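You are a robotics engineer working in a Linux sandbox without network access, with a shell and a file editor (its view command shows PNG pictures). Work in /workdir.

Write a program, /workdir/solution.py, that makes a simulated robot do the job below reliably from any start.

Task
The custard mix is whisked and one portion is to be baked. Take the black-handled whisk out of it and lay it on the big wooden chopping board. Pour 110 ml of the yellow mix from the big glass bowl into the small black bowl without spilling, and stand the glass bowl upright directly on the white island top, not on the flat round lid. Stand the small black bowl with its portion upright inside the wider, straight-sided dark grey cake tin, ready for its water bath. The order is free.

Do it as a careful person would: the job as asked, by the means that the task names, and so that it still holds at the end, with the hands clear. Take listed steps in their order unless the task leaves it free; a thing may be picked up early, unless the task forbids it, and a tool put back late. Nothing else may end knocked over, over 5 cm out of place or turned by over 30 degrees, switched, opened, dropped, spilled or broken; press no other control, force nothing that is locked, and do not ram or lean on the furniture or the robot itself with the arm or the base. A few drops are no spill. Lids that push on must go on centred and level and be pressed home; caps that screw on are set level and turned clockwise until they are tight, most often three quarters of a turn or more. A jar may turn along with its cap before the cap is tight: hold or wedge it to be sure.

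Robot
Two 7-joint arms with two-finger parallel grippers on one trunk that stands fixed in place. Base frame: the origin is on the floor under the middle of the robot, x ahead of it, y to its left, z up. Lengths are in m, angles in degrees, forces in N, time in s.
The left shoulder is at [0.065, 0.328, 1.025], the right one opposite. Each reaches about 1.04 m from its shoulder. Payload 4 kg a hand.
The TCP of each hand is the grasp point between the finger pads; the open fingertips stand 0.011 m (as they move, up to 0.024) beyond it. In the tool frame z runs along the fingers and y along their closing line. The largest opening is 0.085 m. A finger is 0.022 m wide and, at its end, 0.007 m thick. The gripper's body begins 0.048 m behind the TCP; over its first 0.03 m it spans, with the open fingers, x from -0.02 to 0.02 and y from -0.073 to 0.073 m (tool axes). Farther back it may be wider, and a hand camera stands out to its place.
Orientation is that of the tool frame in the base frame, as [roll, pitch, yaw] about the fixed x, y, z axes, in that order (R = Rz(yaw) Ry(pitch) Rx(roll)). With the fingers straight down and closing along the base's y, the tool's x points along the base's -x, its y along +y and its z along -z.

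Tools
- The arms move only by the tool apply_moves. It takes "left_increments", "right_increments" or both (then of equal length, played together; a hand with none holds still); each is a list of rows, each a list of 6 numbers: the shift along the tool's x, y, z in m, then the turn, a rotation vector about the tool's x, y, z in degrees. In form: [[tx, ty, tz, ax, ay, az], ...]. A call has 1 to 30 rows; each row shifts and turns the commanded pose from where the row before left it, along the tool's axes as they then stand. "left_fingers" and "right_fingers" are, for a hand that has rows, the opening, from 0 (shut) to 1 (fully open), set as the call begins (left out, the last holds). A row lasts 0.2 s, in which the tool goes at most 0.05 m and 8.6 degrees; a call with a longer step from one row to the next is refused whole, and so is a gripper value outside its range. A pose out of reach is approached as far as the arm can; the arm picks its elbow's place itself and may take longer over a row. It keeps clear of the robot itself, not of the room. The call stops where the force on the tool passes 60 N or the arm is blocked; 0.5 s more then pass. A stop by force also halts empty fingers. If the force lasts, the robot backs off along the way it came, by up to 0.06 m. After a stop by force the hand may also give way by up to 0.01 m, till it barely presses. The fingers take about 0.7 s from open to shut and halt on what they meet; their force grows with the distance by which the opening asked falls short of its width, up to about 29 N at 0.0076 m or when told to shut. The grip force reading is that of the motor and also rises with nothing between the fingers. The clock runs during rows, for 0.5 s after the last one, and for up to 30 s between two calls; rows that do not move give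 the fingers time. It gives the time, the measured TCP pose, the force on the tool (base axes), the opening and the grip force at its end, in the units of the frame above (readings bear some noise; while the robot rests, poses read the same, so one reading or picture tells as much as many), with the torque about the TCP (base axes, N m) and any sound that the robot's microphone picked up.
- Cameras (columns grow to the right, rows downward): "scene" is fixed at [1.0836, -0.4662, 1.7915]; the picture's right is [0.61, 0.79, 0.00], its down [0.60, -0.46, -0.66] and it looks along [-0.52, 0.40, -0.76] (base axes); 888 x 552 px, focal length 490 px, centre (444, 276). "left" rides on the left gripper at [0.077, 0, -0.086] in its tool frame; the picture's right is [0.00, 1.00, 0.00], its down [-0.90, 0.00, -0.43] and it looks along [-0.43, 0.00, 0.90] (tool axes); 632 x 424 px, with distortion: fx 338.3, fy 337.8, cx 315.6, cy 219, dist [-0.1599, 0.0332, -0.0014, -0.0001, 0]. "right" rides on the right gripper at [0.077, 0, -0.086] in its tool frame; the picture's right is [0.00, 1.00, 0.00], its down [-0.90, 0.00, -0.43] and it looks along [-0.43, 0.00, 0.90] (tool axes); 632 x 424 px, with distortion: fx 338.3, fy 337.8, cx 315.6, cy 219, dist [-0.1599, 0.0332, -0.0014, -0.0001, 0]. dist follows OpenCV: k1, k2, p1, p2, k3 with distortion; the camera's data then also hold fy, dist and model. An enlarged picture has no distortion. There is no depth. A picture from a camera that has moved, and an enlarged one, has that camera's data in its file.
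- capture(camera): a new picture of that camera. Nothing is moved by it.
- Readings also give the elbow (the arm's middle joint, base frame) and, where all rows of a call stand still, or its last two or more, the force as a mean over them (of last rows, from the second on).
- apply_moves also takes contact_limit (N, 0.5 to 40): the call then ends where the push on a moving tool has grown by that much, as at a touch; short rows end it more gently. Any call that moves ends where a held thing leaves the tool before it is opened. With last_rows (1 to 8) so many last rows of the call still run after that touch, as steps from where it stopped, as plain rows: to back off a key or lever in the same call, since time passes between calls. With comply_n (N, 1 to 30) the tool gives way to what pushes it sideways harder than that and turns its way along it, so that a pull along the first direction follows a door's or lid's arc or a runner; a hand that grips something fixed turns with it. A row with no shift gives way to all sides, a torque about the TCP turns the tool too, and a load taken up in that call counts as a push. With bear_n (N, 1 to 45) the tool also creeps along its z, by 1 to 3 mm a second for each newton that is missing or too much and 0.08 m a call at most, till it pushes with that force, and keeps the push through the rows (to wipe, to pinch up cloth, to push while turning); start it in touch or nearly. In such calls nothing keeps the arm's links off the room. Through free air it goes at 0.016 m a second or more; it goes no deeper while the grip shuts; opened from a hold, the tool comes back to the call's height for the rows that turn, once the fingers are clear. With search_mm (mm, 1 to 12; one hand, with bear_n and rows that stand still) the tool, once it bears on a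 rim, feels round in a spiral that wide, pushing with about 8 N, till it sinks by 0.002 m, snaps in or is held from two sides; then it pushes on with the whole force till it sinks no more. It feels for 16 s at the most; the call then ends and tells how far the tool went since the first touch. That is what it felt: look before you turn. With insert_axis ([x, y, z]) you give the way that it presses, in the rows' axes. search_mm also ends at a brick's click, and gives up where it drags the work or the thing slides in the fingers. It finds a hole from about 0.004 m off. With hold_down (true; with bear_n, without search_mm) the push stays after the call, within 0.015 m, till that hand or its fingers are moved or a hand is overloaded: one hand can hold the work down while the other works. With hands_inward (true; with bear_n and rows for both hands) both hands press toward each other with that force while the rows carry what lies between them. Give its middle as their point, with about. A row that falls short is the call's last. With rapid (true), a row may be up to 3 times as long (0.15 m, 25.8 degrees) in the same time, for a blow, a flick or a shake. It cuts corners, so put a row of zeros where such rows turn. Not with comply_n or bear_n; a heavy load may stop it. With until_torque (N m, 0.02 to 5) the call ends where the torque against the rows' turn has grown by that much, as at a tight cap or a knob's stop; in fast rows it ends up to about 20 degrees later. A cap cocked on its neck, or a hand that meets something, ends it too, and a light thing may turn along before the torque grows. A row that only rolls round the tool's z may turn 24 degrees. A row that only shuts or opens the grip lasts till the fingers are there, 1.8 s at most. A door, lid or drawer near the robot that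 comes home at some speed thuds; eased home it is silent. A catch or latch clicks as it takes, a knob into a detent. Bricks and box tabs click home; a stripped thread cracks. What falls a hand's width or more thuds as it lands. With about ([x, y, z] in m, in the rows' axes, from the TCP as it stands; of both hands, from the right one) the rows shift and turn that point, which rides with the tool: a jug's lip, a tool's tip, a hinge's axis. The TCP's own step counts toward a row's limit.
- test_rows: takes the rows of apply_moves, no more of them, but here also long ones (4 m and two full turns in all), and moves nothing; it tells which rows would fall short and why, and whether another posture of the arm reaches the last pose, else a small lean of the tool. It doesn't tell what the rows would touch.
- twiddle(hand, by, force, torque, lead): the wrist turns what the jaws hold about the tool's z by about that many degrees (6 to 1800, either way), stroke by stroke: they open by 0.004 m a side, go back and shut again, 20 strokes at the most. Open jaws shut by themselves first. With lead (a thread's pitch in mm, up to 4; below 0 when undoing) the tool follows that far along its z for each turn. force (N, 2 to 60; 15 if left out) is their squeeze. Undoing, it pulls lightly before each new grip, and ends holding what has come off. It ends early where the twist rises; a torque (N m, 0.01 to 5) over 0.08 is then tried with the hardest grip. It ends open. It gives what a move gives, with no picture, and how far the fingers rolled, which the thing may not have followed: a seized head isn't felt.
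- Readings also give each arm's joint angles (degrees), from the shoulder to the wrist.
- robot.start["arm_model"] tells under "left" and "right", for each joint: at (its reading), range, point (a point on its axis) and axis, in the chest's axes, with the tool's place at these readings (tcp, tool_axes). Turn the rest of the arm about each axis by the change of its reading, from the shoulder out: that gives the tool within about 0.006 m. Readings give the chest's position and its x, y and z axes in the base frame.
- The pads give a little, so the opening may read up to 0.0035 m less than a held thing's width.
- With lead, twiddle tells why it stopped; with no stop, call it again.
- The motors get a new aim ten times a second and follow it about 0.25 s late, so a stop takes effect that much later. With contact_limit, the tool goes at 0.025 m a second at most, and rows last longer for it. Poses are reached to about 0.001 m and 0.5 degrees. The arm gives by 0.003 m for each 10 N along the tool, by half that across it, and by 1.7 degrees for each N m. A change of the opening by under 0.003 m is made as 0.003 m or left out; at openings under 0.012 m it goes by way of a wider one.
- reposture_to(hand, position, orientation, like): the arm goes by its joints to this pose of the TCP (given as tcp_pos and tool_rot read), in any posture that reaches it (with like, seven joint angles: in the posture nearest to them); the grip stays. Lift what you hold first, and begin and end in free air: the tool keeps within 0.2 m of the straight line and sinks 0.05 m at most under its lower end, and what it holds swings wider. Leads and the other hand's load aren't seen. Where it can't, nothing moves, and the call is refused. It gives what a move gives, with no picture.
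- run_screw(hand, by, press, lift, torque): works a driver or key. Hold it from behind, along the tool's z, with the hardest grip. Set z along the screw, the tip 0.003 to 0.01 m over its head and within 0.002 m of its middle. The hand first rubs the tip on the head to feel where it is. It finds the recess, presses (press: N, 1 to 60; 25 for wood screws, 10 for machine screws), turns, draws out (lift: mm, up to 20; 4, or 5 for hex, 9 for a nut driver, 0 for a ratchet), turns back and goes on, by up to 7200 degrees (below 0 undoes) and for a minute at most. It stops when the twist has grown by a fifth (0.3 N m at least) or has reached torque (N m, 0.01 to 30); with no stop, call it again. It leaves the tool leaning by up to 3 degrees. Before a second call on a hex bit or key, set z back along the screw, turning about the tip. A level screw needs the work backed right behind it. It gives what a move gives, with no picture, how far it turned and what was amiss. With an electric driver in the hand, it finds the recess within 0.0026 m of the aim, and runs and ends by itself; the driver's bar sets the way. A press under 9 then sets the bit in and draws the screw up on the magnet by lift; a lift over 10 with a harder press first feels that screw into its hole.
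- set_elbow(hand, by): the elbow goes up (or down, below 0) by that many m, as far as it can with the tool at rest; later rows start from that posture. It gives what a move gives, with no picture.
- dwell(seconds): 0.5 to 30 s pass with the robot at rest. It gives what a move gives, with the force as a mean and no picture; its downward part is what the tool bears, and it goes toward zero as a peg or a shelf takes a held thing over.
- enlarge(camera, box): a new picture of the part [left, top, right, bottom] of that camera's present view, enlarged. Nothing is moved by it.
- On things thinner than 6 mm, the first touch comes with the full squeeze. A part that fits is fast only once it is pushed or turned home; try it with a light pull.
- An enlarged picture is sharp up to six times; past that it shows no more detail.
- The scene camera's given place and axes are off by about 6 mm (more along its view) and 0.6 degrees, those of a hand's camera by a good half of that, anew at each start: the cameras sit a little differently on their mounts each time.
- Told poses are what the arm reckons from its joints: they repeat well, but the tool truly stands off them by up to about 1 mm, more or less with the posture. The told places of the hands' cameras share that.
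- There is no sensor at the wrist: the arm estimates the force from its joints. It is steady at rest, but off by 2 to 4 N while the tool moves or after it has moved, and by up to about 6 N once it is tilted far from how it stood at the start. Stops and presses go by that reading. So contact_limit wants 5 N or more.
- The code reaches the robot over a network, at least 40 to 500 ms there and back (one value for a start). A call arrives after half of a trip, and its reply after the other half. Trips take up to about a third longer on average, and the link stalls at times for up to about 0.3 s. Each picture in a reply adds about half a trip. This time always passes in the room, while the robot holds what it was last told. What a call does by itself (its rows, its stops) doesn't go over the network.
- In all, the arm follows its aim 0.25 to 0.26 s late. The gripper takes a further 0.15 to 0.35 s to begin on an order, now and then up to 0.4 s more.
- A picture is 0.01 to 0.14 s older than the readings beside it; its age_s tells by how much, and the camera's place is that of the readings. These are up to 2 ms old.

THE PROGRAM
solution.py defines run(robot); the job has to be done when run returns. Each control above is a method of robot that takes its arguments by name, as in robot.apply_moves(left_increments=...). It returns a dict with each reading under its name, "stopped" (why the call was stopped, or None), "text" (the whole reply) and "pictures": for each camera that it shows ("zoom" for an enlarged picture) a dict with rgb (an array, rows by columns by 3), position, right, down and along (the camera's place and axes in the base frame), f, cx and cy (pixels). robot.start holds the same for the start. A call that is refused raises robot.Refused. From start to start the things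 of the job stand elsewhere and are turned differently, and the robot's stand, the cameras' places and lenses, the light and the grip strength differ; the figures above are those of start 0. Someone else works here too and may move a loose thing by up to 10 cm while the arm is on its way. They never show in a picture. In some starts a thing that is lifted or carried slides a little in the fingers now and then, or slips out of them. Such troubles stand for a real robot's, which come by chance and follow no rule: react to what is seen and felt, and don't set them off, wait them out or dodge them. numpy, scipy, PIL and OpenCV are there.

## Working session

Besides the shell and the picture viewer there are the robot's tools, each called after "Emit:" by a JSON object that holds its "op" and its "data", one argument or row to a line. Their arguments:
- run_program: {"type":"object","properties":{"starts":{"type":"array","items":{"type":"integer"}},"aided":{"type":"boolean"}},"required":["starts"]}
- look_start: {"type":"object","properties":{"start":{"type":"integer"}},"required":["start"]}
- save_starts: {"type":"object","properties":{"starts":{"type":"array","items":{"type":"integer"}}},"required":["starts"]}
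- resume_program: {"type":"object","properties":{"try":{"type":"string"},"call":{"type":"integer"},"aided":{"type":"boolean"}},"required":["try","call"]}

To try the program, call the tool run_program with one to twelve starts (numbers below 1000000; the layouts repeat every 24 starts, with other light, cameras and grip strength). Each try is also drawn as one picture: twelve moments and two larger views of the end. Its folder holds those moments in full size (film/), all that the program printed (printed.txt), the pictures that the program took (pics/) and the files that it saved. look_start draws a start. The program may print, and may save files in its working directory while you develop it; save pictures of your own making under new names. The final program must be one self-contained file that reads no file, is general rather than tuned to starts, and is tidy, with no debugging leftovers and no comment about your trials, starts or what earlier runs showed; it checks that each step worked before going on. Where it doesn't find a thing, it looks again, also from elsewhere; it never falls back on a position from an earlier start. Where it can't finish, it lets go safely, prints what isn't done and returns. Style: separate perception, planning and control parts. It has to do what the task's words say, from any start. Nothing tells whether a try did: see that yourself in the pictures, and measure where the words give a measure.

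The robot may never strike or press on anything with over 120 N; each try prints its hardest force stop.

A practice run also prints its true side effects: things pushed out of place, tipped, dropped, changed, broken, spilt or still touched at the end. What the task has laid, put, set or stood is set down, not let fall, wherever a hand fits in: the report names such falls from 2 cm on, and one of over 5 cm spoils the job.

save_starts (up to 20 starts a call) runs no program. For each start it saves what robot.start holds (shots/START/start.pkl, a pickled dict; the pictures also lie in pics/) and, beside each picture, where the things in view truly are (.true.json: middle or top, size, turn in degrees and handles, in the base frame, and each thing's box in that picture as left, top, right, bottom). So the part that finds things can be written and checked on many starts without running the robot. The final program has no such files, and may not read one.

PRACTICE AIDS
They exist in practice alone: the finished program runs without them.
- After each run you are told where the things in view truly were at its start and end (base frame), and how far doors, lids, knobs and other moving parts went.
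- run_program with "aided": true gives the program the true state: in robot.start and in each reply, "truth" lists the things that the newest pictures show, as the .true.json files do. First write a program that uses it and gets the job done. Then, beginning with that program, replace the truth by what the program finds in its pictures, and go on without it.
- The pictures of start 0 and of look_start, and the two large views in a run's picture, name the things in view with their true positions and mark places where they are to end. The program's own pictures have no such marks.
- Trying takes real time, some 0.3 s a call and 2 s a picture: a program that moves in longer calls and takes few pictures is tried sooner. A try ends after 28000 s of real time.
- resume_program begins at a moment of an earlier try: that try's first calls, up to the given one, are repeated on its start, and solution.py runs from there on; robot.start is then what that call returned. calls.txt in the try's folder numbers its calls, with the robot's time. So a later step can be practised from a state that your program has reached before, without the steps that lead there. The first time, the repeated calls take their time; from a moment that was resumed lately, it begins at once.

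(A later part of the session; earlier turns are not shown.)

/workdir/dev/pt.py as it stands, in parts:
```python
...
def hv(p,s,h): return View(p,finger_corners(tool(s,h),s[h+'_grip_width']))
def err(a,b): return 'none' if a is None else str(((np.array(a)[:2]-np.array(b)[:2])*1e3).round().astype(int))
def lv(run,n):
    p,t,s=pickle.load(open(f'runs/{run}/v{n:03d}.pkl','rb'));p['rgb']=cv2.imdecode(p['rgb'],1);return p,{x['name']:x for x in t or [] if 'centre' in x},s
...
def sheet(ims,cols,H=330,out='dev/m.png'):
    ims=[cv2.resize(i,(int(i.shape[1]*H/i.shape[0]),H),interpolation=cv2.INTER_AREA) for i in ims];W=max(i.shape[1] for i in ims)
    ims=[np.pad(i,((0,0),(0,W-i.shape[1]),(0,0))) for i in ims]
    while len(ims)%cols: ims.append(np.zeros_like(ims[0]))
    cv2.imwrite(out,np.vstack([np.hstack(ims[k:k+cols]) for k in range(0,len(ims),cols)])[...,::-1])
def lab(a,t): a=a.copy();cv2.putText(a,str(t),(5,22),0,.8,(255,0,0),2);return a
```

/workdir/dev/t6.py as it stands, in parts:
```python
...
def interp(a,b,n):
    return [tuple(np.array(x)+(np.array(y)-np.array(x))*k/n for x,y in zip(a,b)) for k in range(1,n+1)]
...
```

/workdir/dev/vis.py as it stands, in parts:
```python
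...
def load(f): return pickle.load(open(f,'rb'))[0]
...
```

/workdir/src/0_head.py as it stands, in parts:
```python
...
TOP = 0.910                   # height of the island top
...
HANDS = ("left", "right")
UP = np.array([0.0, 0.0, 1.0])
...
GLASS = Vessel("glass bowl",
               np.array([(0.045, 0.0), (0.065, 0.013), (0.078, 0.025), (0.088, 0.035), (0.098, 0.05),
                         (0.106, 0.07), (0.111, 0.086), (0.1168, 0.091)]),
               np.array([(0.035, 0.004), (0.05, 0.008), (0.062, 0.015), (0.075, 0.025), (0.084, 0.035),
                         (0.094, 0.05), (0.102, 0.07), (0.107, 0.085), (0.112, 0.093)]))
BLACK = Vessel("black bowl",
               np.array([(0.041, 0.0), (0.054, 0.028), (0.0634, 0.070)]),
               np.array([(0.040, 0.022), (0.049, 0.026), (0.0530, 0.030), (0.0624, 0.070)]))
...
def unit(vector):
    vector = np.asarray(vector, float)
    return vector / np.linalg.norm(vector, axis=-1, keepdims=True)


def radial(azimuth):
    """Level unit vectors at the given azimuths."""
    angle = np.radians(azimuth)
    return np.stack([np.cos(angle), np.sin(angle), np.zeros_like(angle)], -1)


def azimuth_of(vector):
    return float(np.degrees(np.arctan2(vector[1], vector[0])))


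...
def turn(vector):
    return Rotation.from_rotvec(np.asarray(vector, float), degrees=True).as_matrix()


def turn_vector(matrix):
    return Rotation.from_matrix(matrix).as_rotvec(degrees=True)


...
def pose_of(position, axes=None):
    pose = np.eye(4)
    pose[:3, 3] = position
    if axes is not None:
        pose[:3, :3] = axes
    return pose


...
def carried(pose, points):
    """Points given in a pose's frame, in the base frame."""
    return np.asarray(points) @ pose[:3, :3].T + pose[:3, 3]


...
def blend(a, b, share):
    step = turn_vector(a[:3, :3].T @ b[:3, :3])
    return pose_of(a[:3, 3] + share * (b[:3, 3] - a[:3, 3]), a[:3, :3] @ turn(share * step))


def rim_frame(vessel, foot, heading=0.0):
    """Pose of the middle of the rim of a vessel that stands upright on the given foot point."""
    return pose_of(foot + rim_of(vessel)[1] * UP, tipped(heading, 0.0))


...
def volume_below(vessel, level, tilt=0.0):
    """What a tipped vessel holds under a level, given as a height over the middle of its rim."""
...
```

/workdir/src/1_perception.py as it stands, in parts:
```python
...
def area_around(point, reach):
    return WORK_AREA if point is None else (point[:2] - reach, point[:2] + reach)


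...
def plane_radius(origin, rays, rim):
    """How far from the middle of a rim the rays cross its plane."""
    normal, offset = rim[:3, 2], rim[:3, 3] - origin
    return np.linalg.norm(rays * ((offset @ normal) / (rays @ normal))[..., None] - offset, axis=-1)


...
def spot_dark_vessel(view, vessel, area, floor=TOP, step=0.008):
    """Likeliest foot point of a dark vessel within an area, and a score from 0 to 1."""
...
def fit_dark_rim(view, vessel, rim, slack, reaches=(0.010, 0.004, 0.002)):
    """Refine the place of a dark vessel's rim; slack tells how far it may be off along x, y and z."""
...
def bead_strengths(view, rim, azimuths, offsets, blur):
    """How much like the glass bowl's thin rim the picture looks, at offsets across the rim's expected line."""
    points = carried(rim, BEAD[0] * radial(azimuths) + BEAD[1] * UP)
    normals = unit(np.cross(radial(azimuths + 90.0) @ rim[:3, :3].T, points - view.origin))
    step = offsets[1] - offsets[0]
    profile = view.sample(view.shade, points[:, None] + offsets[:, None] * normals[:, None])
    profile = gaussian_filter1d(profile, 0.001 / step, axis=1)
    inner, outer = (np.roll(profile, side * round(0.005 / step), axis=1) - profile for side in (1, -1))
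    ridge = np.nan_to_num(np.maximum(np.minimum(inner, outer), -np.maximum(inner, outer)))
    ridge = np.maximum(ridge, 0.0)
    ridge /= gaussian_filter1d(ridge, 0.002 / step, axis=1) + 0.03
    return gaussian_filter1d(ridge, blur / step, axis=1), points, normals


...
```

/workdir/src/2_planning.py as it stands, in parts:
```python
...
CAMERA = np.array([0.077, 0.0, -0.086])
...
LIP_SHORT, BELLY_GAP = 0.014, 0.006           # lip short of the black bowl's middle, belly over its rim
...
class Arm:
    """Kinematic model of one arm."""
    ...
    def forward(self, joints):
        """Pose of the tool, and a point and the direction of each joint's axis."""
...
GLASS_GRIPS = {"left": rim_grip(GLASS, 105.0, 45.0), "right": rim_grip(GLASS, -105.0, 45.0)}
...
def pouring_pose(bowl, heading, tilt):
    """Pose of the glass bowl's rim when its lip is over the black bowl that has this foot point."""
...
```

```bash
cd /workdir; cat > dev/t18.py <<'E'
exec(open('dev/pt.py').read());exec(open('src/2_planning.py').read())
import re
np.set_printoptions(precision=0)
def parse(run):
    out={'l':[],'r':[]}
    for l in open(f'runs/{run}/log.txt'):
        m=re.match(r'\s*(\d+)\s+([\d.]+) (apply_|repost)',l)
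        if m:
            for h,n,J in re.findall(r' ([lr]) n(\d+) .*?J(\[.*?\])',l): out[h].append((int(m[1]),m[3],int(n),np.radians(eval(J))))
    return out
def track(arm,q,goal,w=.3,k=0.,N=40,W=None,q0=None,k0=0):
    start=arm.forward(q)[0]
    middle, half = arm.limits.mean(1), np.ptp(arm.limits, axis=1) / 2
    W=np.eye(7) if W is None else np.diag(W)
    for i in range(N):
        pose=blend(start,goal,(i+1)/N)
        for _ in range(2):
            tool,points,axes=arm.forward(q)
            miss=np.append(pose[:3,3]-tool[:3,3],w*np.radians(turn_vector(pose[:3,:3]@tool[:3,:3].T)))
            J=np.vstack([np.cross(axes,tool[:3,3]-points).T,w*axes.T])
            inv=W@J.T@np.linalg.inv(J@W@J.T+1e-5*np.eye(6))
            z=-k*((q-middle)/half)
            q=q+inv@miss+z-inv@(J@z)
    return q
def swivel(arm,q):
    tool,p,a=arm.forward(q);s,e,w=p[1],p[3],p[5];u=unit(w-s);up=unit(UP-u*(u@UP));v=e-s;v-=u*(u@v)
    return np.degrees(np.arctan2(v@np.cross(UP,u)/np.linalg.norm(np.cross(UP,u)),v@up))
if __name__=='__main__':
  s=pickle.load(open('shots/0/start.pkl','rb'));arms={h[0]:Arm(s,h) for h in HANDS}
  for run in('009_start0','009_start6'):
    L=parse(run)
    for h in 'lr':
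        for a,b in zip(L[h],L[h][1:]):
            if b[1]=='repost' or np.abs(a[3]-b[3]).max()<.35: continue
            q=track(arms[h],a[3],arms[h].forward(b[3])[0])
            print(run,h,b[0],b[2],np.degrees(b[3]),np.degrees(q-b[3]),'swivel %.0f -> %.0f pred %.0f'%(swivel(arms[h],a[3]),swivel(arms[h],b[3]),swivel(arms[h],q)))
E
python3 dev/t18.py
```

```text
009_start0 l 28 6 [-10.  -2. -11. 106.   0.  31.  -2.] [-0.  0. -0. -0. -0. -0.  0.] swivel -0 -> -1 pred -1
009_start0 l 31 7 [ -6. -24. -11. 112.  -5.  61.   0.] [-1. -0. -0. -0. -0.  0.  0.] swivel -1 -> -14 pred -14
009_start0 l 36 12 [  31.   15.    7.  110.   58.   17. -100.] [-12.   0. -15.  -0.   8.   4.  -6.] swivel 3 -> -2 pred 3
009_start0 l 40 6 [  44.   21.   21.  114.   79.   10. -125.] [-0. -0. -0. -0.  0.  0. -0.] swivel -2 -> -8 pred -8
009_start0 l 44 10 [ 25.  13.  -1. 104.  43.  24. -82.] [-2.  0. -3. -0.  1.  0. -1.] swivel -8 -> 1 pred 1
009_start0 l 47 30 [ 25. -38.  21. 128.  14.  54. -33.] [-5.  1. -1. -0. -4. -1.  5.] swivel 1 -> 47 pred 42
009_start0 l 55 14 [ 18. -48.  15. 143.  21.  32. -37.] [-0.  0.  0.  0. -0. -0.  0.] swivel 35 -> 84 pred 83
009_start0 l 56 30 [-119.  -18. -134.  107.   20.   10.  -63.] [-2.  1. -2.  0.  5.  0. -5.] swivel 84 -> -17 pred -16
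009_start0 l 59 10 [-120.   47. -154.  123.   54.   58.  -68.] [ 1.  0. -0.  0.  1.  1. -1.] swivel -13 -> 82 pred 83
009_start0 r 8 9 [ 29.   0. -21.  94.  18.  61. -38.] [ 1. -0.  1.  0. -0.  0. -0.] swivel -1 -> 0 pred 0
009_start0 r 12 7 [ 30.  40. -21.  42.  14. 100. -33.] [-0.  0. -1. -0.  1.  0. -0.] swivel -8 -> -17 pred -18
009_start0 r 16 21 [ 34.  17. -18.  80.  28.  60. -48.] [-0.  0. -0. -0.  0.  0. -0.] swivel -16 -> -7 pred -7
009_start0 r 17 14 [-38.  20. -22.  77. -24.  74.  75.] [ 8. -1. 11.  0. -4.  2.  3.] swivel -7 -> -10 pred -5
009_start0 r 23 12 [-48.  -9. -20. 102. -15.  59.  25.] [-1. -0. -1. -0. -0.  0.  0.] swivel -11 -> 6 pred 6
009_start0 r 34 9 [-103.  -31. -109.   71.  -31.   67.    3.] [-2.  2. -6.  0.  5. -2. -3.] swivel 31 -> 42 pred 37
009_start0 r 36 12 [-101.  -36. -109.  102.  -48.   21.  -10.] [ 0. -1.  1. -0. -2.  1.  2.] swivel 42 -> 40 pred 41
009_start0 r 47 30 [ -75.  -31. -134.   74.    9.   68.  -92.] [ 13. -21.  49.  -0. -44.   8.  31.] swivel 45 -> 28 pred 72
009_start0 r 55 14 [ -80.  -27. -156.   88.   46.   62. -125.] [ 19.  -9.  35.  -1. -24.  -9.  18.] swivel 27 -> 13 pred 36
009_start0 r 56 30 [-125.  -21. -150.  100.   38.   19.  -88.] [-3.  1. -4.  0.  4.  1. -4.] swivel 13 -> 13 pred 12
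009_start0 r 61 9 [-111.   35. -164.  124.   57.   59.  -93.] [-0. -0. -0.  0. -0. -0.  0.] swivel 12 -> -27 pred -27
009_start6 l 31 9 [ -4. -42.  -9. 116.  -8.  75.   4.] [ 0.  0.  0.  0.  0. -0. -0.] swivel -0 -> -64 pred -64
009_start6 l 33 5 [ -5. -16.   6.  99.  -3.  73.  12.] [-1.  0. -1. -0. -0.  0.  0.] swivel -64 -> 3 pred 3
009_start6 l 36 10 [  -4.    7.  -40.  123.   76.   28. -121.] [-6.  1. -7. -0.  1.  1. -1.] swivel 3 -> 6 pred 7
009_start6 l 40 6 [   2.   16.  -38.  126.   96.   33. -142.] [-0.  0. -1. -0.  0.  0.  0.] swivel 6 -> 12 pred 12
009_start6 l 44 10 [  -6.    4.  -41.  116.   57.   29. -100.] [-1.  0. -1. -0.  0.  0. -0.] swivel 11 -> 3 pred 4
009_start6 l 47 30 [ 12. -48. -42. 126.  12.  79. -98.] [ 0.  0. -0. -0.  0.  0. -1.] swivel 3 -> -77 pred -77
009_start6 l 53 30 [ -75.  -17.  -93.  122.   55.    6. -101.] [-0.  0. -0.  0.  0.  0. -0.] swivel -82 -> -24 pred -24
009_start6 l 59 23 [-138.  -33. -152.   74.   14.   28.  -54.] [-5.  1. -9.  0. 11.  1. -8.] swivel -24 -> -18 pred -12
009_start6 l 65 11 [-143.   -2. -141.   94.   -4.   55.    4.] [-22.   1. -23.   1.   1.  -0.  -1.] swivel -21 -> -4 pred -3
009_start6 l 68 9 [-128.   38. -176.  117.   22.   78.  -41.] [-15.   0.  -3.   0.  -7.  -3.  12.] swivel -4 -> -2 pred -16
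009_start6 l 70 6 [-114.   33. -139.  101.   30.   75.  -17.] [-1. -0. -0.  0. -1. -0.  1.] swivel -2 -> 55 pred 54
009_start6 l 74 15 [ 23.  33.  -3.  81.  43.  26. -80.] [-1.  0. -1. -0.  1.  0. -1.] swivel -1 -> 3 pred 3
009_start6 l 85 30 [  46.  -31.  -33.  124.   20.   88. -128.] [-3. -1. -1. -0. -1. -1.  2.] swivel 7 -> -42 pred -44
009_start6 l 95 30 [ 15.  33. -21.  75.  56.  36. -86.] [ 1. -0.  3.  0. -2. -1.  1.] swivel -42 -> 13 pred 12
009_start6 l 102 8 [  25.   34.   -4.   89.   79.   21. -117.] [-1.  0. -1. -0.  1.  0. -0.] swivel 10 -> 3 pred 4
009_start6 l 106 15 [ 19. -39.  18. 125.  14.  38. -28.] [ 10.  -2.   1.   0.  13.   3. -14.] swivel 5 -> 48 pred 58
009_start6 l 114 8 [ -5. -41.  -8. 116.  -8.  74.   5.] [ 1.  0.  0.  0.  1. -0. -1.] swivel 0 -> -55 pred -54
009_start6 l 117 8 [  4. -14.  22. 128. -22.  48.  35.] [ 2. -0.  1.  0.  1. -0. -1.] swivel -55 -> 8 pred 9
009_start6 l 125 17 [  1.  23.  22.  80. -32.  62.  27.] [ 1.  0.  1.  0. -0.  0.  0.] swivel -0 -> -10 pred -10
009_start6 l 131 7 [19.  0. 17. 96.  1. 54. -1.] [ 2. -0.  2.  0.  0. -0. -0.] swivel -9 -> -0 pred -0
009_start6 r 8 8 [ 20. -12. -36. 103.  11.  62. -37.] [-2. -0. -1. -0. -1. -0.  1.] swivel -4 -> 14 pred 15
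009_start6 r 12 7 [ 23.  32. -42.  62.  21.  93. -48.] [-1.  0. -2. -0.  1.  0. -1.] swivel -8 -> -27 pred -28
009_start6 r 17 10 [ 13.  12. -23.  88.  36.  83. -96.] [ 1. -0.  2.  0. -0. -0.  0.] swivel -10 -> -7 pred -6
009_start6 r 23 12 [ 22. -24.   6. 112.  10.  62. -14.] [ 1. -0.  0.  0.  0.  0. -1.] swivel -7 -> -6 pred -6
009_start6 r 34 7 [ 32.   8. -22.  87.  22.  62. -41.] [ 1. -0.  1.  0. -0. -0.  0.] swivel 1 -> -5 pred -4
009_start6 r 36 10 [  40.   12.   -7.  116.   70.   34. -123.] [-0.  0. -0. -0.  0.  0. -0.] swivel -5 -> -2 pred -2
009_start6 r 44 10 [  38.   11.  -10.  106.   56.   41. -107.] [-0.  0. -1. -0.  0.  0. -0.] swivel -2 -> -3 pred -3
009_start6 r 52 9 [  62.    5.  -30.  123.   78.   48. -140.] [ 0. -0.  0.  0. -0. -0.  0.] swivel -2 -> -3 pred -3
009_start6 r 53 30 [  40.   13.  -11.  113.   81.   41. -135.] [ 0. -0.  0.  0. -0. -0.  0.] swivel -3 -> -3 pred -3
009_start6 r 59 23 [ 10.  29. -17.  84.  55.  25. -90.] [-0.  0. -0. -0.  0.  0. -0.] swivel -3 -> -10 pred -10
009_start6 r 60 8 [  23.   32.    4.   92.   71.   11. -113.] [-1.  0. -2. -0.  2.  1. -1.] swivel -10 -> 2 pred 1
009_start6 r 61 20 [  44.   38.   36.   95.   78.   -6. -131.] [-1. -0. -2. -0. -2.  1.  2.] swivel 2 -> 22 pred 21
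009_start6 r 63 6 [  20.   29.    0.   93.   70.   12. -110.] [ 30.   6.  48.   1.  38. -25. -52.] swivel 22 -> -1 pred 27
009_start6 r 64 13 [-22. -18. -26.  98.  -6.  73.  -4.] [ 2.  0.  1.  0.  1. -0. -1.] swivel -1 -> 20 pred 19
009_start6 r 72 8 [  0.  18. -47.  88.  49.  47. -54.] [ 0. -0.  0.  0. -0. -0.  0.] swivel 19 -> -17 pred -17
009_start6 r 74 15 [  4.  34. -27.  84.  64.  31. -92.] [ 0. -0.  0.  0. -0. -0.  0.] swivel -17 -> -17 pred -17
009_start6 r 82 10 [  1.  33. -33.  78.  57.  37. -80.] [-0.  0. -0. -0.  0.  0. -0.] swivel -13 -> -20 pred -20
009_start6 r 85 30 [ 25.   7. -58. 106.  41.  52. -95.] [-1.  0. -1. -0.  0.  0. -0.] swivel -20 -> -8 pred -8
009_start6 r 94 9 [  37.    7.  -53.  116.   68.   49. -124.] [-1.  0. -1. -0.  0.  0. -0.] swivel -11 -> -7 pred -7
009_start6 r 95 30 [  2.  33. -33.  79.  62.  36. -87.] [ 0. -0.  1.  0. -1. -0.  0.] swivel -7 -> -20 pred -20
009_start6 r 102 8 [  11.   34.  -18.   92.   89.   25. -120.] [-1.  0. -1. -0.  0.  1. -0.] swivel -16 -> -11 pred -12
009_start6 r 108 8 [  0.  19. -47.  87.  49.  47. -53.] [ 1. -0.  2.  0. -1. -0.  1.] swivel -10 -> -18 pred -17
009_start6 r 110 9 [-26. -18. -28.  97.  -8.  73.  -2.] [ 2.  0.  1.  0.  1. -0. -1.] swivel -18 -> 21 pred 21
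```

```bash
cd /workdir; cat > dev/sh2.py <<'E'
exec(open('dev/pt.py').read())
sheet([lab(lv(a.split(':')[0],int(a.split(':')[1]))[0]['rgb'],a[4:]) for a in sys.argv[3:]],int(sys.argv[1]),int(sys.argv[2]))
E
python3 dev/sh2.py 4 300 009_start6:{88,89,91,92} 009_start0:{50,51,53,54} 009_start6:{50,51,56,124}
```

```text
(no output)
```

View /workdir/dev/m.png

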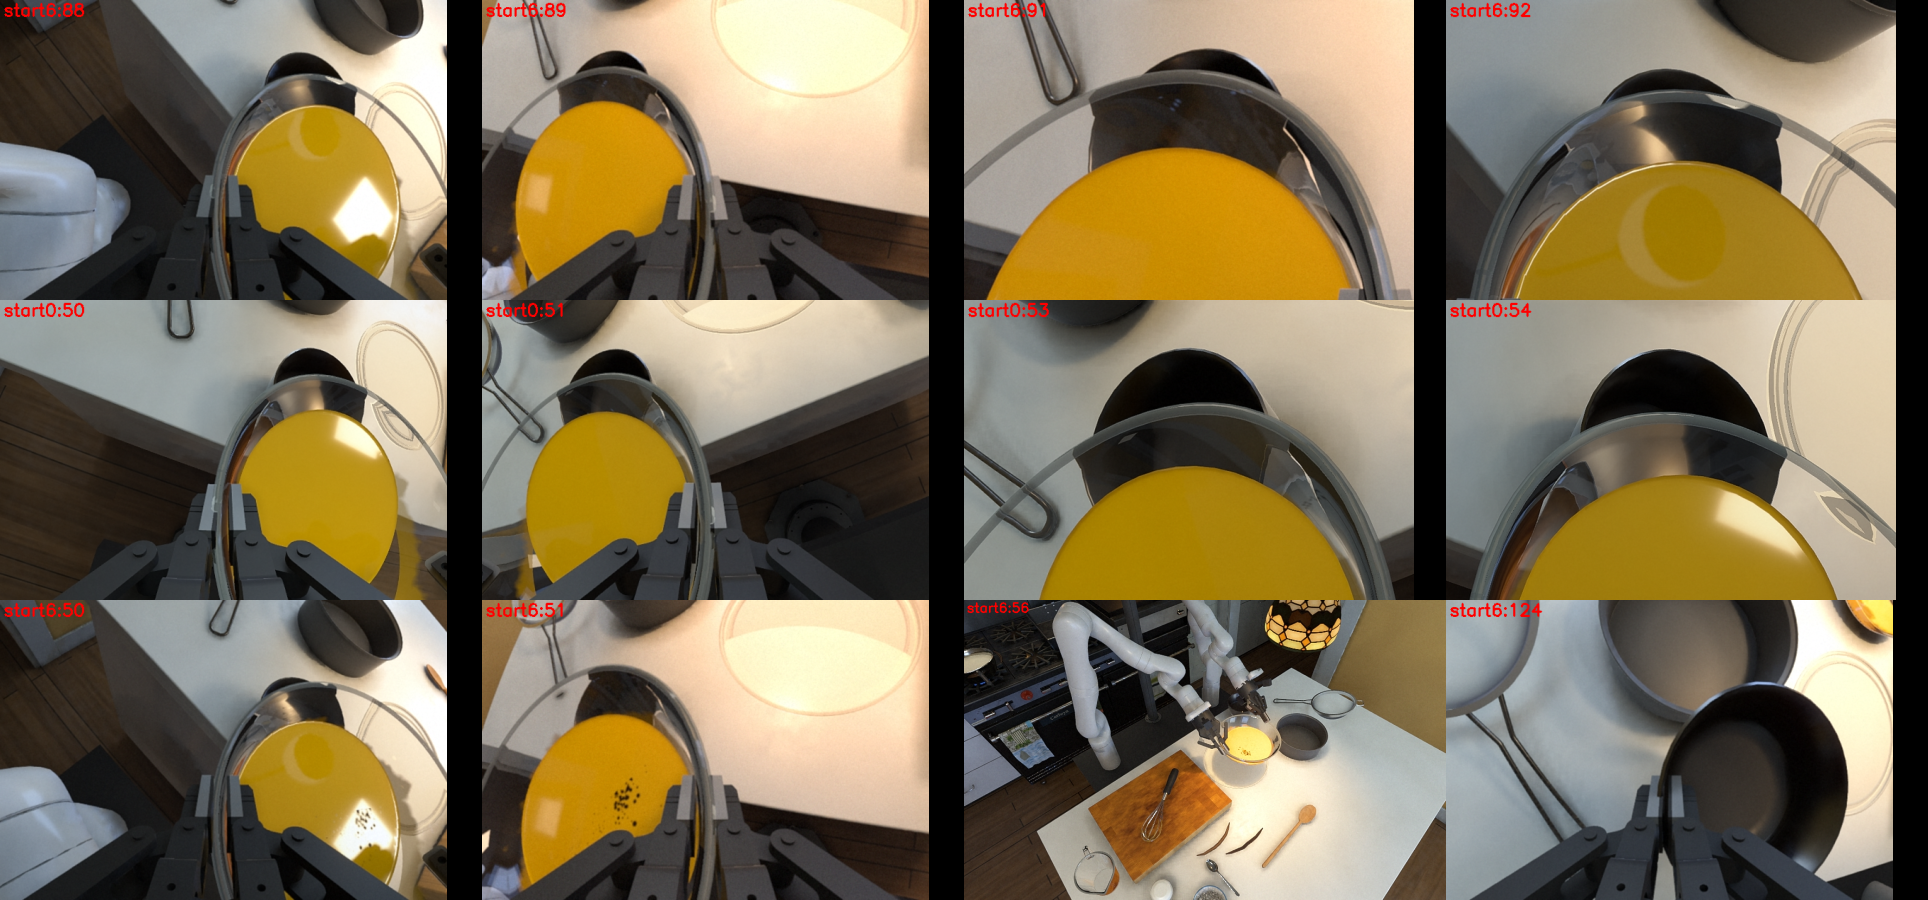

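```bash
cd /workdir; cat > dev/t19.py <<'E'
exec(open('dev/pt.py').read());exec(open('src/2_planning.py').read())
from scipy.optimize import brentq
bowl=np.array([0,0,TOP])
lev={v:brentq(lambda l:volume_below(BLACK,l)-v,-.05,0) for v in(50,110)};print(lev)
for gap in(.006,.012):
 BELLY_GAP=gap
 for LIP_SHORT in(.014,.020,.026,.032):
  o=[]
  for tilt in(20,24,28,32,36,40):
    rim=pouring_pose(bowl,0,tilt);sag=rim@pose_of([0,0,.006],turn([0,-5,0]));cam=carried(sag@GLASS_GRIPS['left'],CAMERA)
    n=[]
    for v in lev:
        h=.07+lev[v];r=np.interp(h,BLACK.inside[:,1],BLACK.inside[:,0]);az=azimuth_of(bowl-cam)+np.arange(-80,80.1,2)
        P=bowl+r*radial(az)+h*UP
        n.append(int(2*np.sum(plane_radius(cam,P-cam,rim)>.122)))
    o.append('%d:%3d/%3d'%(tilt,*n))
  lip=carried(pouring_pose(bowl,0,30),[.1168,0,0])-bowl-.07*UP
  prof=carried(pouring_pose(bowl,0,30),np.insert(np.column_stack([np.interp(np.linspace(0,.091,60),GLASS.outside[:,1],GLASS.outside[:,0]),np.linspace(0,.091,60)-.091]),1,0,axis=1))
  print(gap,LIP_SHORT,*o,'lip',(lip*1e3).round(),'clear',(np.linalg.norm(prof-(bowl+[-.0634,0,.07]),axis=1).min()*1e3).round())
E
python3 dev/t19.py; cat dev/t12.py; ls runs/006_start0 | head -80; cat runs/006_start0/printed.txt | cut -c1-200 | head -60
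```

```text
{50: -0.04091859270771417, 110: -0.03425253674020426}
0.006 0.014 20:  0/ 20 24: 42/ 54 28: 64/ 70 32: 78/ 84 36: 86/ 92 40: 94/ 96 lip [-14.   0.  49.] clear 15.0
0.006 0.02 20: 22/ 40 24: 56/ 64 28: 74/ 80 32: 86/ 92 36: 96/100 40:102/106 lip [-20.   0.  49.] clear 18.0
0.006 0.026 20: 42/ 54 24: 66/ 74 28: 84/ 90 32: 96/100 36:104/108 40:110/114 lip [-26.   0.  49.] clear 20.0
0.006 0.032 20: 56/ 66 24: 76/ 84 28: 92/ 98 32:104/108 36:112/116 40:118/122 lip [-32.   0.  49.] clear 23.0
0.012 0.014 20:  0/  0 24: 34/ 46 28: 58/ 66 32: 74/ 80 36: 84/ 88 40: 90/ 94 lip [-14.   0.  55.] clear 21.0
0.012 0.02 20:  0/ 32 24: 48/ 60 28: 70/ 76 32: 84/ 88 36: 92/ 96 40:100/102 lip [-20.   0.  55.] clear 23.0
0.012 0.026 20: 32/ 48 24: 62/ 70 28: 80/ 86 32: 92/ 96 36:102/104 40:108/110 lip [-26.   0.  55.] clear 26.0
0.012 0.032 20: 48/ 60 24: 72/ 80 28: 88/ 94 32:100/104 36:110/112 40:116/118 lip [-32.   0.  55.] clear 28.0
exec(open('dev/pt.py').read())
def ld(d,n): return pickle.load(open(f'runs/{d}/{n}.pkl','rb'))
def tru(t,n): return next((x for x in t if x['name']==n),None)
np.set_printoptions(precision=4)
for a,b,st in(('upL','upR',[.647+.1165,.038,1.106,0,0]),('t24L','t24R',[.438,.264,1.05,0,24])):
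    (pl,t,s),(pr,_,_)=ld('005_start0',a),ld('005_start0',b)
    V={'left':hv(pl,s,'left'),'right':hv(pr,s,'right')}
    B=tipped(st[3],st[4]);rim=pose_of(np.array(st[:3])-B@[.1165,0,0]-B@[0,0,.002],B)
    t0=time.time();r,ag=fit_held_glass(V,rim);t1=time.time()
    print(a,'nom',rim[:3,3],'fit',r[:3,3],turn_vector(r[:3,:3]),ag,'centre',carried(r,[0,0,-.0445]),tru(t,'glass mixing bowl')['centre'],tru(t,'glass mixing bowl')['tilt'],'%.2f'%(t1-t0))
    print('  vol',custard_in_glass(V,r),'%.2f'%(time.time()-t1))
    for h,arc in(('left',np.arange(-50,15,2.)),('right',np.arange(-15,50,2.))):
        print('   ',h,(shore_heights(V[h],V[h].yellow,GLASS,r,arc,.25)*1e3).round(1))
k=rim_frame(BLACK,np.array([.466,.264,.91]))
for th in range(26,41):
  o=[]
  for n,h in((f'L{th}a','left'),(f'L{th}b','left'),(f'R{th}b','right')):
    p,t,s=ld('006_start0',n);t0=time.time();v=View(p)
    B=tipped(0,th+3);g=pose_of(np.array([.466-.022,.264,1.022])-B@[.1165,0,0],B)
    r,vol=custard_in_black_bowl(v,k,g)
    o.append(f"{n} {'-' if r is None else ((r[:3,3]-k[:3,3])*1e3).round(1)} {vol and round(vol,1)} {time.time()-t0:.2f}s")
  print(*o,sep=' | ')
L26a.pkl
L26b.pkl
L27a.pkl
L27b.pkl
L28a.pkl
L28b.pkl
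L29a.pkl
L29b.pkl
L30a.pkl
L30b.pkl
L31a.pkl
L31b.pkl
L32a.pkl
L32b.pkl
L33a.pkl
L33b.pkl
L34a.pkl
L34b.pkl
L35a.pkl
L35b.pkl
L36a.pkl
L36b.pkl
L37a.pkl
L37b.pkl
L38a.pkl
L38b.pkl
L39a.pkl
L39b.pkl
L40a.pkl
L40b.pkl
Lend.pkl
R26b.pkl
R27b.pkl
R28b.pkl
R29b.pkl
R30b.pkl
R31b.pkl
R32b.pkl
R33b.pkl
R34b.pkl
R35b.pkl
R36b.pkl
R37b.pkl
R38b.pkl
R39b.pkl
R40b.pkl
Rend.pkl
calls.txt
end.pkl
film
film.png
pics
printed.txt
solution.py
26.0 90.4 [0.36, 5.6, -6.15] [0.2, -5.03, -7.05] [0.317, 0.264, 1.039] 29 []
27.0 98.2 [-0.29, 4.49, -7.3] [-0.48, -4.86, -6.89] [0.317, 0.264, 1.042] 30 []
28.0 106.1 [1.27, 4.35, -6.98] [-0.42, -5.11, -8.24] [0.317, 0.264, 1.044] 31 []
29.0 114.0 [0.15, 5.49, -6.76] [-0.71, -5.65, -8.22] [0.317, 0.264, 1.046] 32 []
30.0 121.8 [0.35, 5.5, -7.08] [-1.19, -5.1, -8.19] [0.318, 0.264, 1.049] 33 []
31.0 129.7 [0.88, 6.28, -6.87] [-0.94, -3.45, -7.91] [0.318, 0.264, 1.051] 34 []
32.0 137.5 [-0.39, 5.06, -5.91] [-1.65, -4.38, -7.83] [0.318, 0.264, 1.054] 35 []
33.0 145.2 [0.11, 5.95, -5.59] [-1.94, -5.04, -7.63] [0.319, 0.264, 1.056] 36 []
34.0 153.0 [-0.1, 4.88, -6.23] [0.54, -4.54, -6.79] [0.32, 0.264, 1.058] 37 []
35.0 160.8 [-0.48, 3.8, -5.77] [0.24, -4.57, -6.48] [0.32, 0.264, 1.061] 38 []
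36.0 168.7 [0.2, 5.42, -5.63] [-0.22, -4.59, -6.9] [0.32, 0.264, 1.063] 39 []
37.0 176.5 [-1.28, 5.69, -4.68] [-1.8, -5.55, -6.87] [0.322, 0.264, 1.065] 40 []
38.0 184.3 [-0.77, 5.04, -4.73] [-1.05, -4.3, -6.55] [0.322, 0.264, 1.068] 41 []
39.0 192.1 [-0.86, 5.02, -6.47] [-1.11, -3.83, -6.7] [0.323, 0.265, 1.07] 42 []
40.0 200.0 [0.29, 3.95, -5.7] [-0.97, -4.06, -7.29] [0.324, 0.264, 1.072] 43 []
```

```bash
cd /workdir; sed -i 's/^BEAD = (0.1140, -0.001) .*/BEAD = 0.1125                 # radius of the middle of the glass bowl'"'"'s rim/; s/BEAD\[0\] \* radial(azimuths) + BEAD\[1\] \* UP/BEAD * radial(azimuths)/' src/1_perception.py
cat > dev/t20.py <<'E'
exec(open('dev/pt.py').read());exec(open('src/2_planning.py').read())
for run,ns in(('009_start6',(50,51,88,89,91,92)),('009_start0',(50,51,53,54))):
  b=np.array({'009_start6':[.348,.252,TOP],'009_start0':[.466,.264,TOP]}[run])
  for n in ns:
    p,T,s=lv(run,n);h='left' if np.linalg.norm(np.array(p['position'])-s['left_tcp_pos'])<.13 else 'right'
    v=hv(p,s,h);o=[]
    for g in(b+[.006,-.005,0],b+[-.06,.05,0],b+[.05,.07,0]):
        f,sc=spot_dark_vessel(v,BLACK,area_around(g,.15));r,ag=fit_dark_rim(v,BLACK,rim_frame(BLACK,f),(.02,.02,1e-5))
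        o.append(f'{err(f,b)} {sc:.2f} {err(r[:3,3],b)} {ag:.2f}')
    o.append('local');
    for g in(b+[.006,-.005,0],b+[-.012,.01,0],b+[.03,.0,0],b+[-.02,.04,0]):
        r,ag=fit_dark_rim(v,BLACK,rim_frame(BLACK,g),(.02,.02,1e-5));o.append(f'{err(r[:3,3],b)} {ag:.2f}')
    print(run,n,h,*o,sep=' | ')
E
python3 dev/t20.py
```

```text
009_start6 | 50 | left | [8 5] 0.41 [0 3] 0.39 | [6 4] 0.35 [0 3] 0.39 | [100  16] 0.41 [100  16] 0.00 | local | [0 3] 0.38 | [0 3] 0.42 | [25 -6] 0.10 | [-23  51] 0.02
009_start6 | 51 | right | [24 21] 0.45 [18 18] 0.47 | [22 12] 0.44 [17 18] 0.49 | [28 24] 0.44 [17 18] 0.50 | local | [ 5 12] 0.17 | [ 8 18] 0.29 | [17 20] 0.49 | [-18  38] 0.04
009_start6 | 88 | left | [ 8 -3] 0.44 [-1  2] 0.50 | [6 4] 0.45 [-1  2] 0.51 | [4 0] 0.46 [-1  2] 0.50 | local | [-1  2] 0.50 | [-1  2] 0.51 | [-1  2] 0.49 | [-21  27] 0.03
009_start6 | 89 | right | [ 8 21] 0.47 [ 6 12] 0.47 | [14 12] 0.49 [ 6 12] 0.47 | [12 16] 0.48 [ 6 12] 0.47 | local | [ 6 12] 0.48 | [-24  16] 0.21 | [ 6 12] 0.49 | [-23  47] 0.11
009_start6 | 91 | right | [ 8 13] 0.42 [ 6 12] 0.40 | [14 12] 0.50 [ 6 12] 0.41 | [12 16] 0.45 [ 6 12] 0.41 | local | [ 6 12] 0.39 | [-15  14] 0.22 | [ 6 12] 0.41 | [-16  31] 0.19
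009_start6 | 92 | left | [112  13] 0.38 [146 -18] 0.05 | [ 6 -4] 0.35 [0 3] 0.41 | [4 8] 0.40 [0 3] 0.43 | local | [0 3] 0.41 | [0 3] 0.41 | [34 -3] 0.13 | [-10  14] 0.10
009_start0 | 50 | left | [  0 -11] 0.49 [ 0 -1] 0.51 | [6 4] 0.54 [ 0 -1] 0.52 | [-4 -8] 0.51 [ 0 -1] 0.51 | local | [ 0 -1] 0.52 | [ 0 -1] 0.51 | [35 -5] 0.11 | [-19  21] 0.03
009_start0 | 51 | right | [8 5] 0.57 [2 3] 0.56 | [ 6 -4] 0.59 [2 3] 0.59 | [204  40] 0.57 [224  54] 0.13 | local | [2 3] 0.57 | [2 3] 0.55 | [30  6] 0.15 | [-27  32] 0.22
009_start0 | 53 | right | [ 8 -3] 0.58 [2 3] 0.57 | [6 4] 0.55 [2 3] 0.57 | [4 8] 0.52 [2 3] 0.56 | local | [2 3] 0.57 | [-6 11] 0.18 | [39  7] 0.17 | [-22  50] 0.19
009_start0 | 54 | left | [ 8 -3] 0.51 [ 0 -1] 0.53 | [ 6 -4] 0.50 [ 0 -1] 0.53 | [ 4 -8] 0.52 [ 0 -1] 0.53 | local | [ 0 -1] 0.52 | [-9  4] 0.22 | [34  5] 0.11 | [-13  37] 0.09
```

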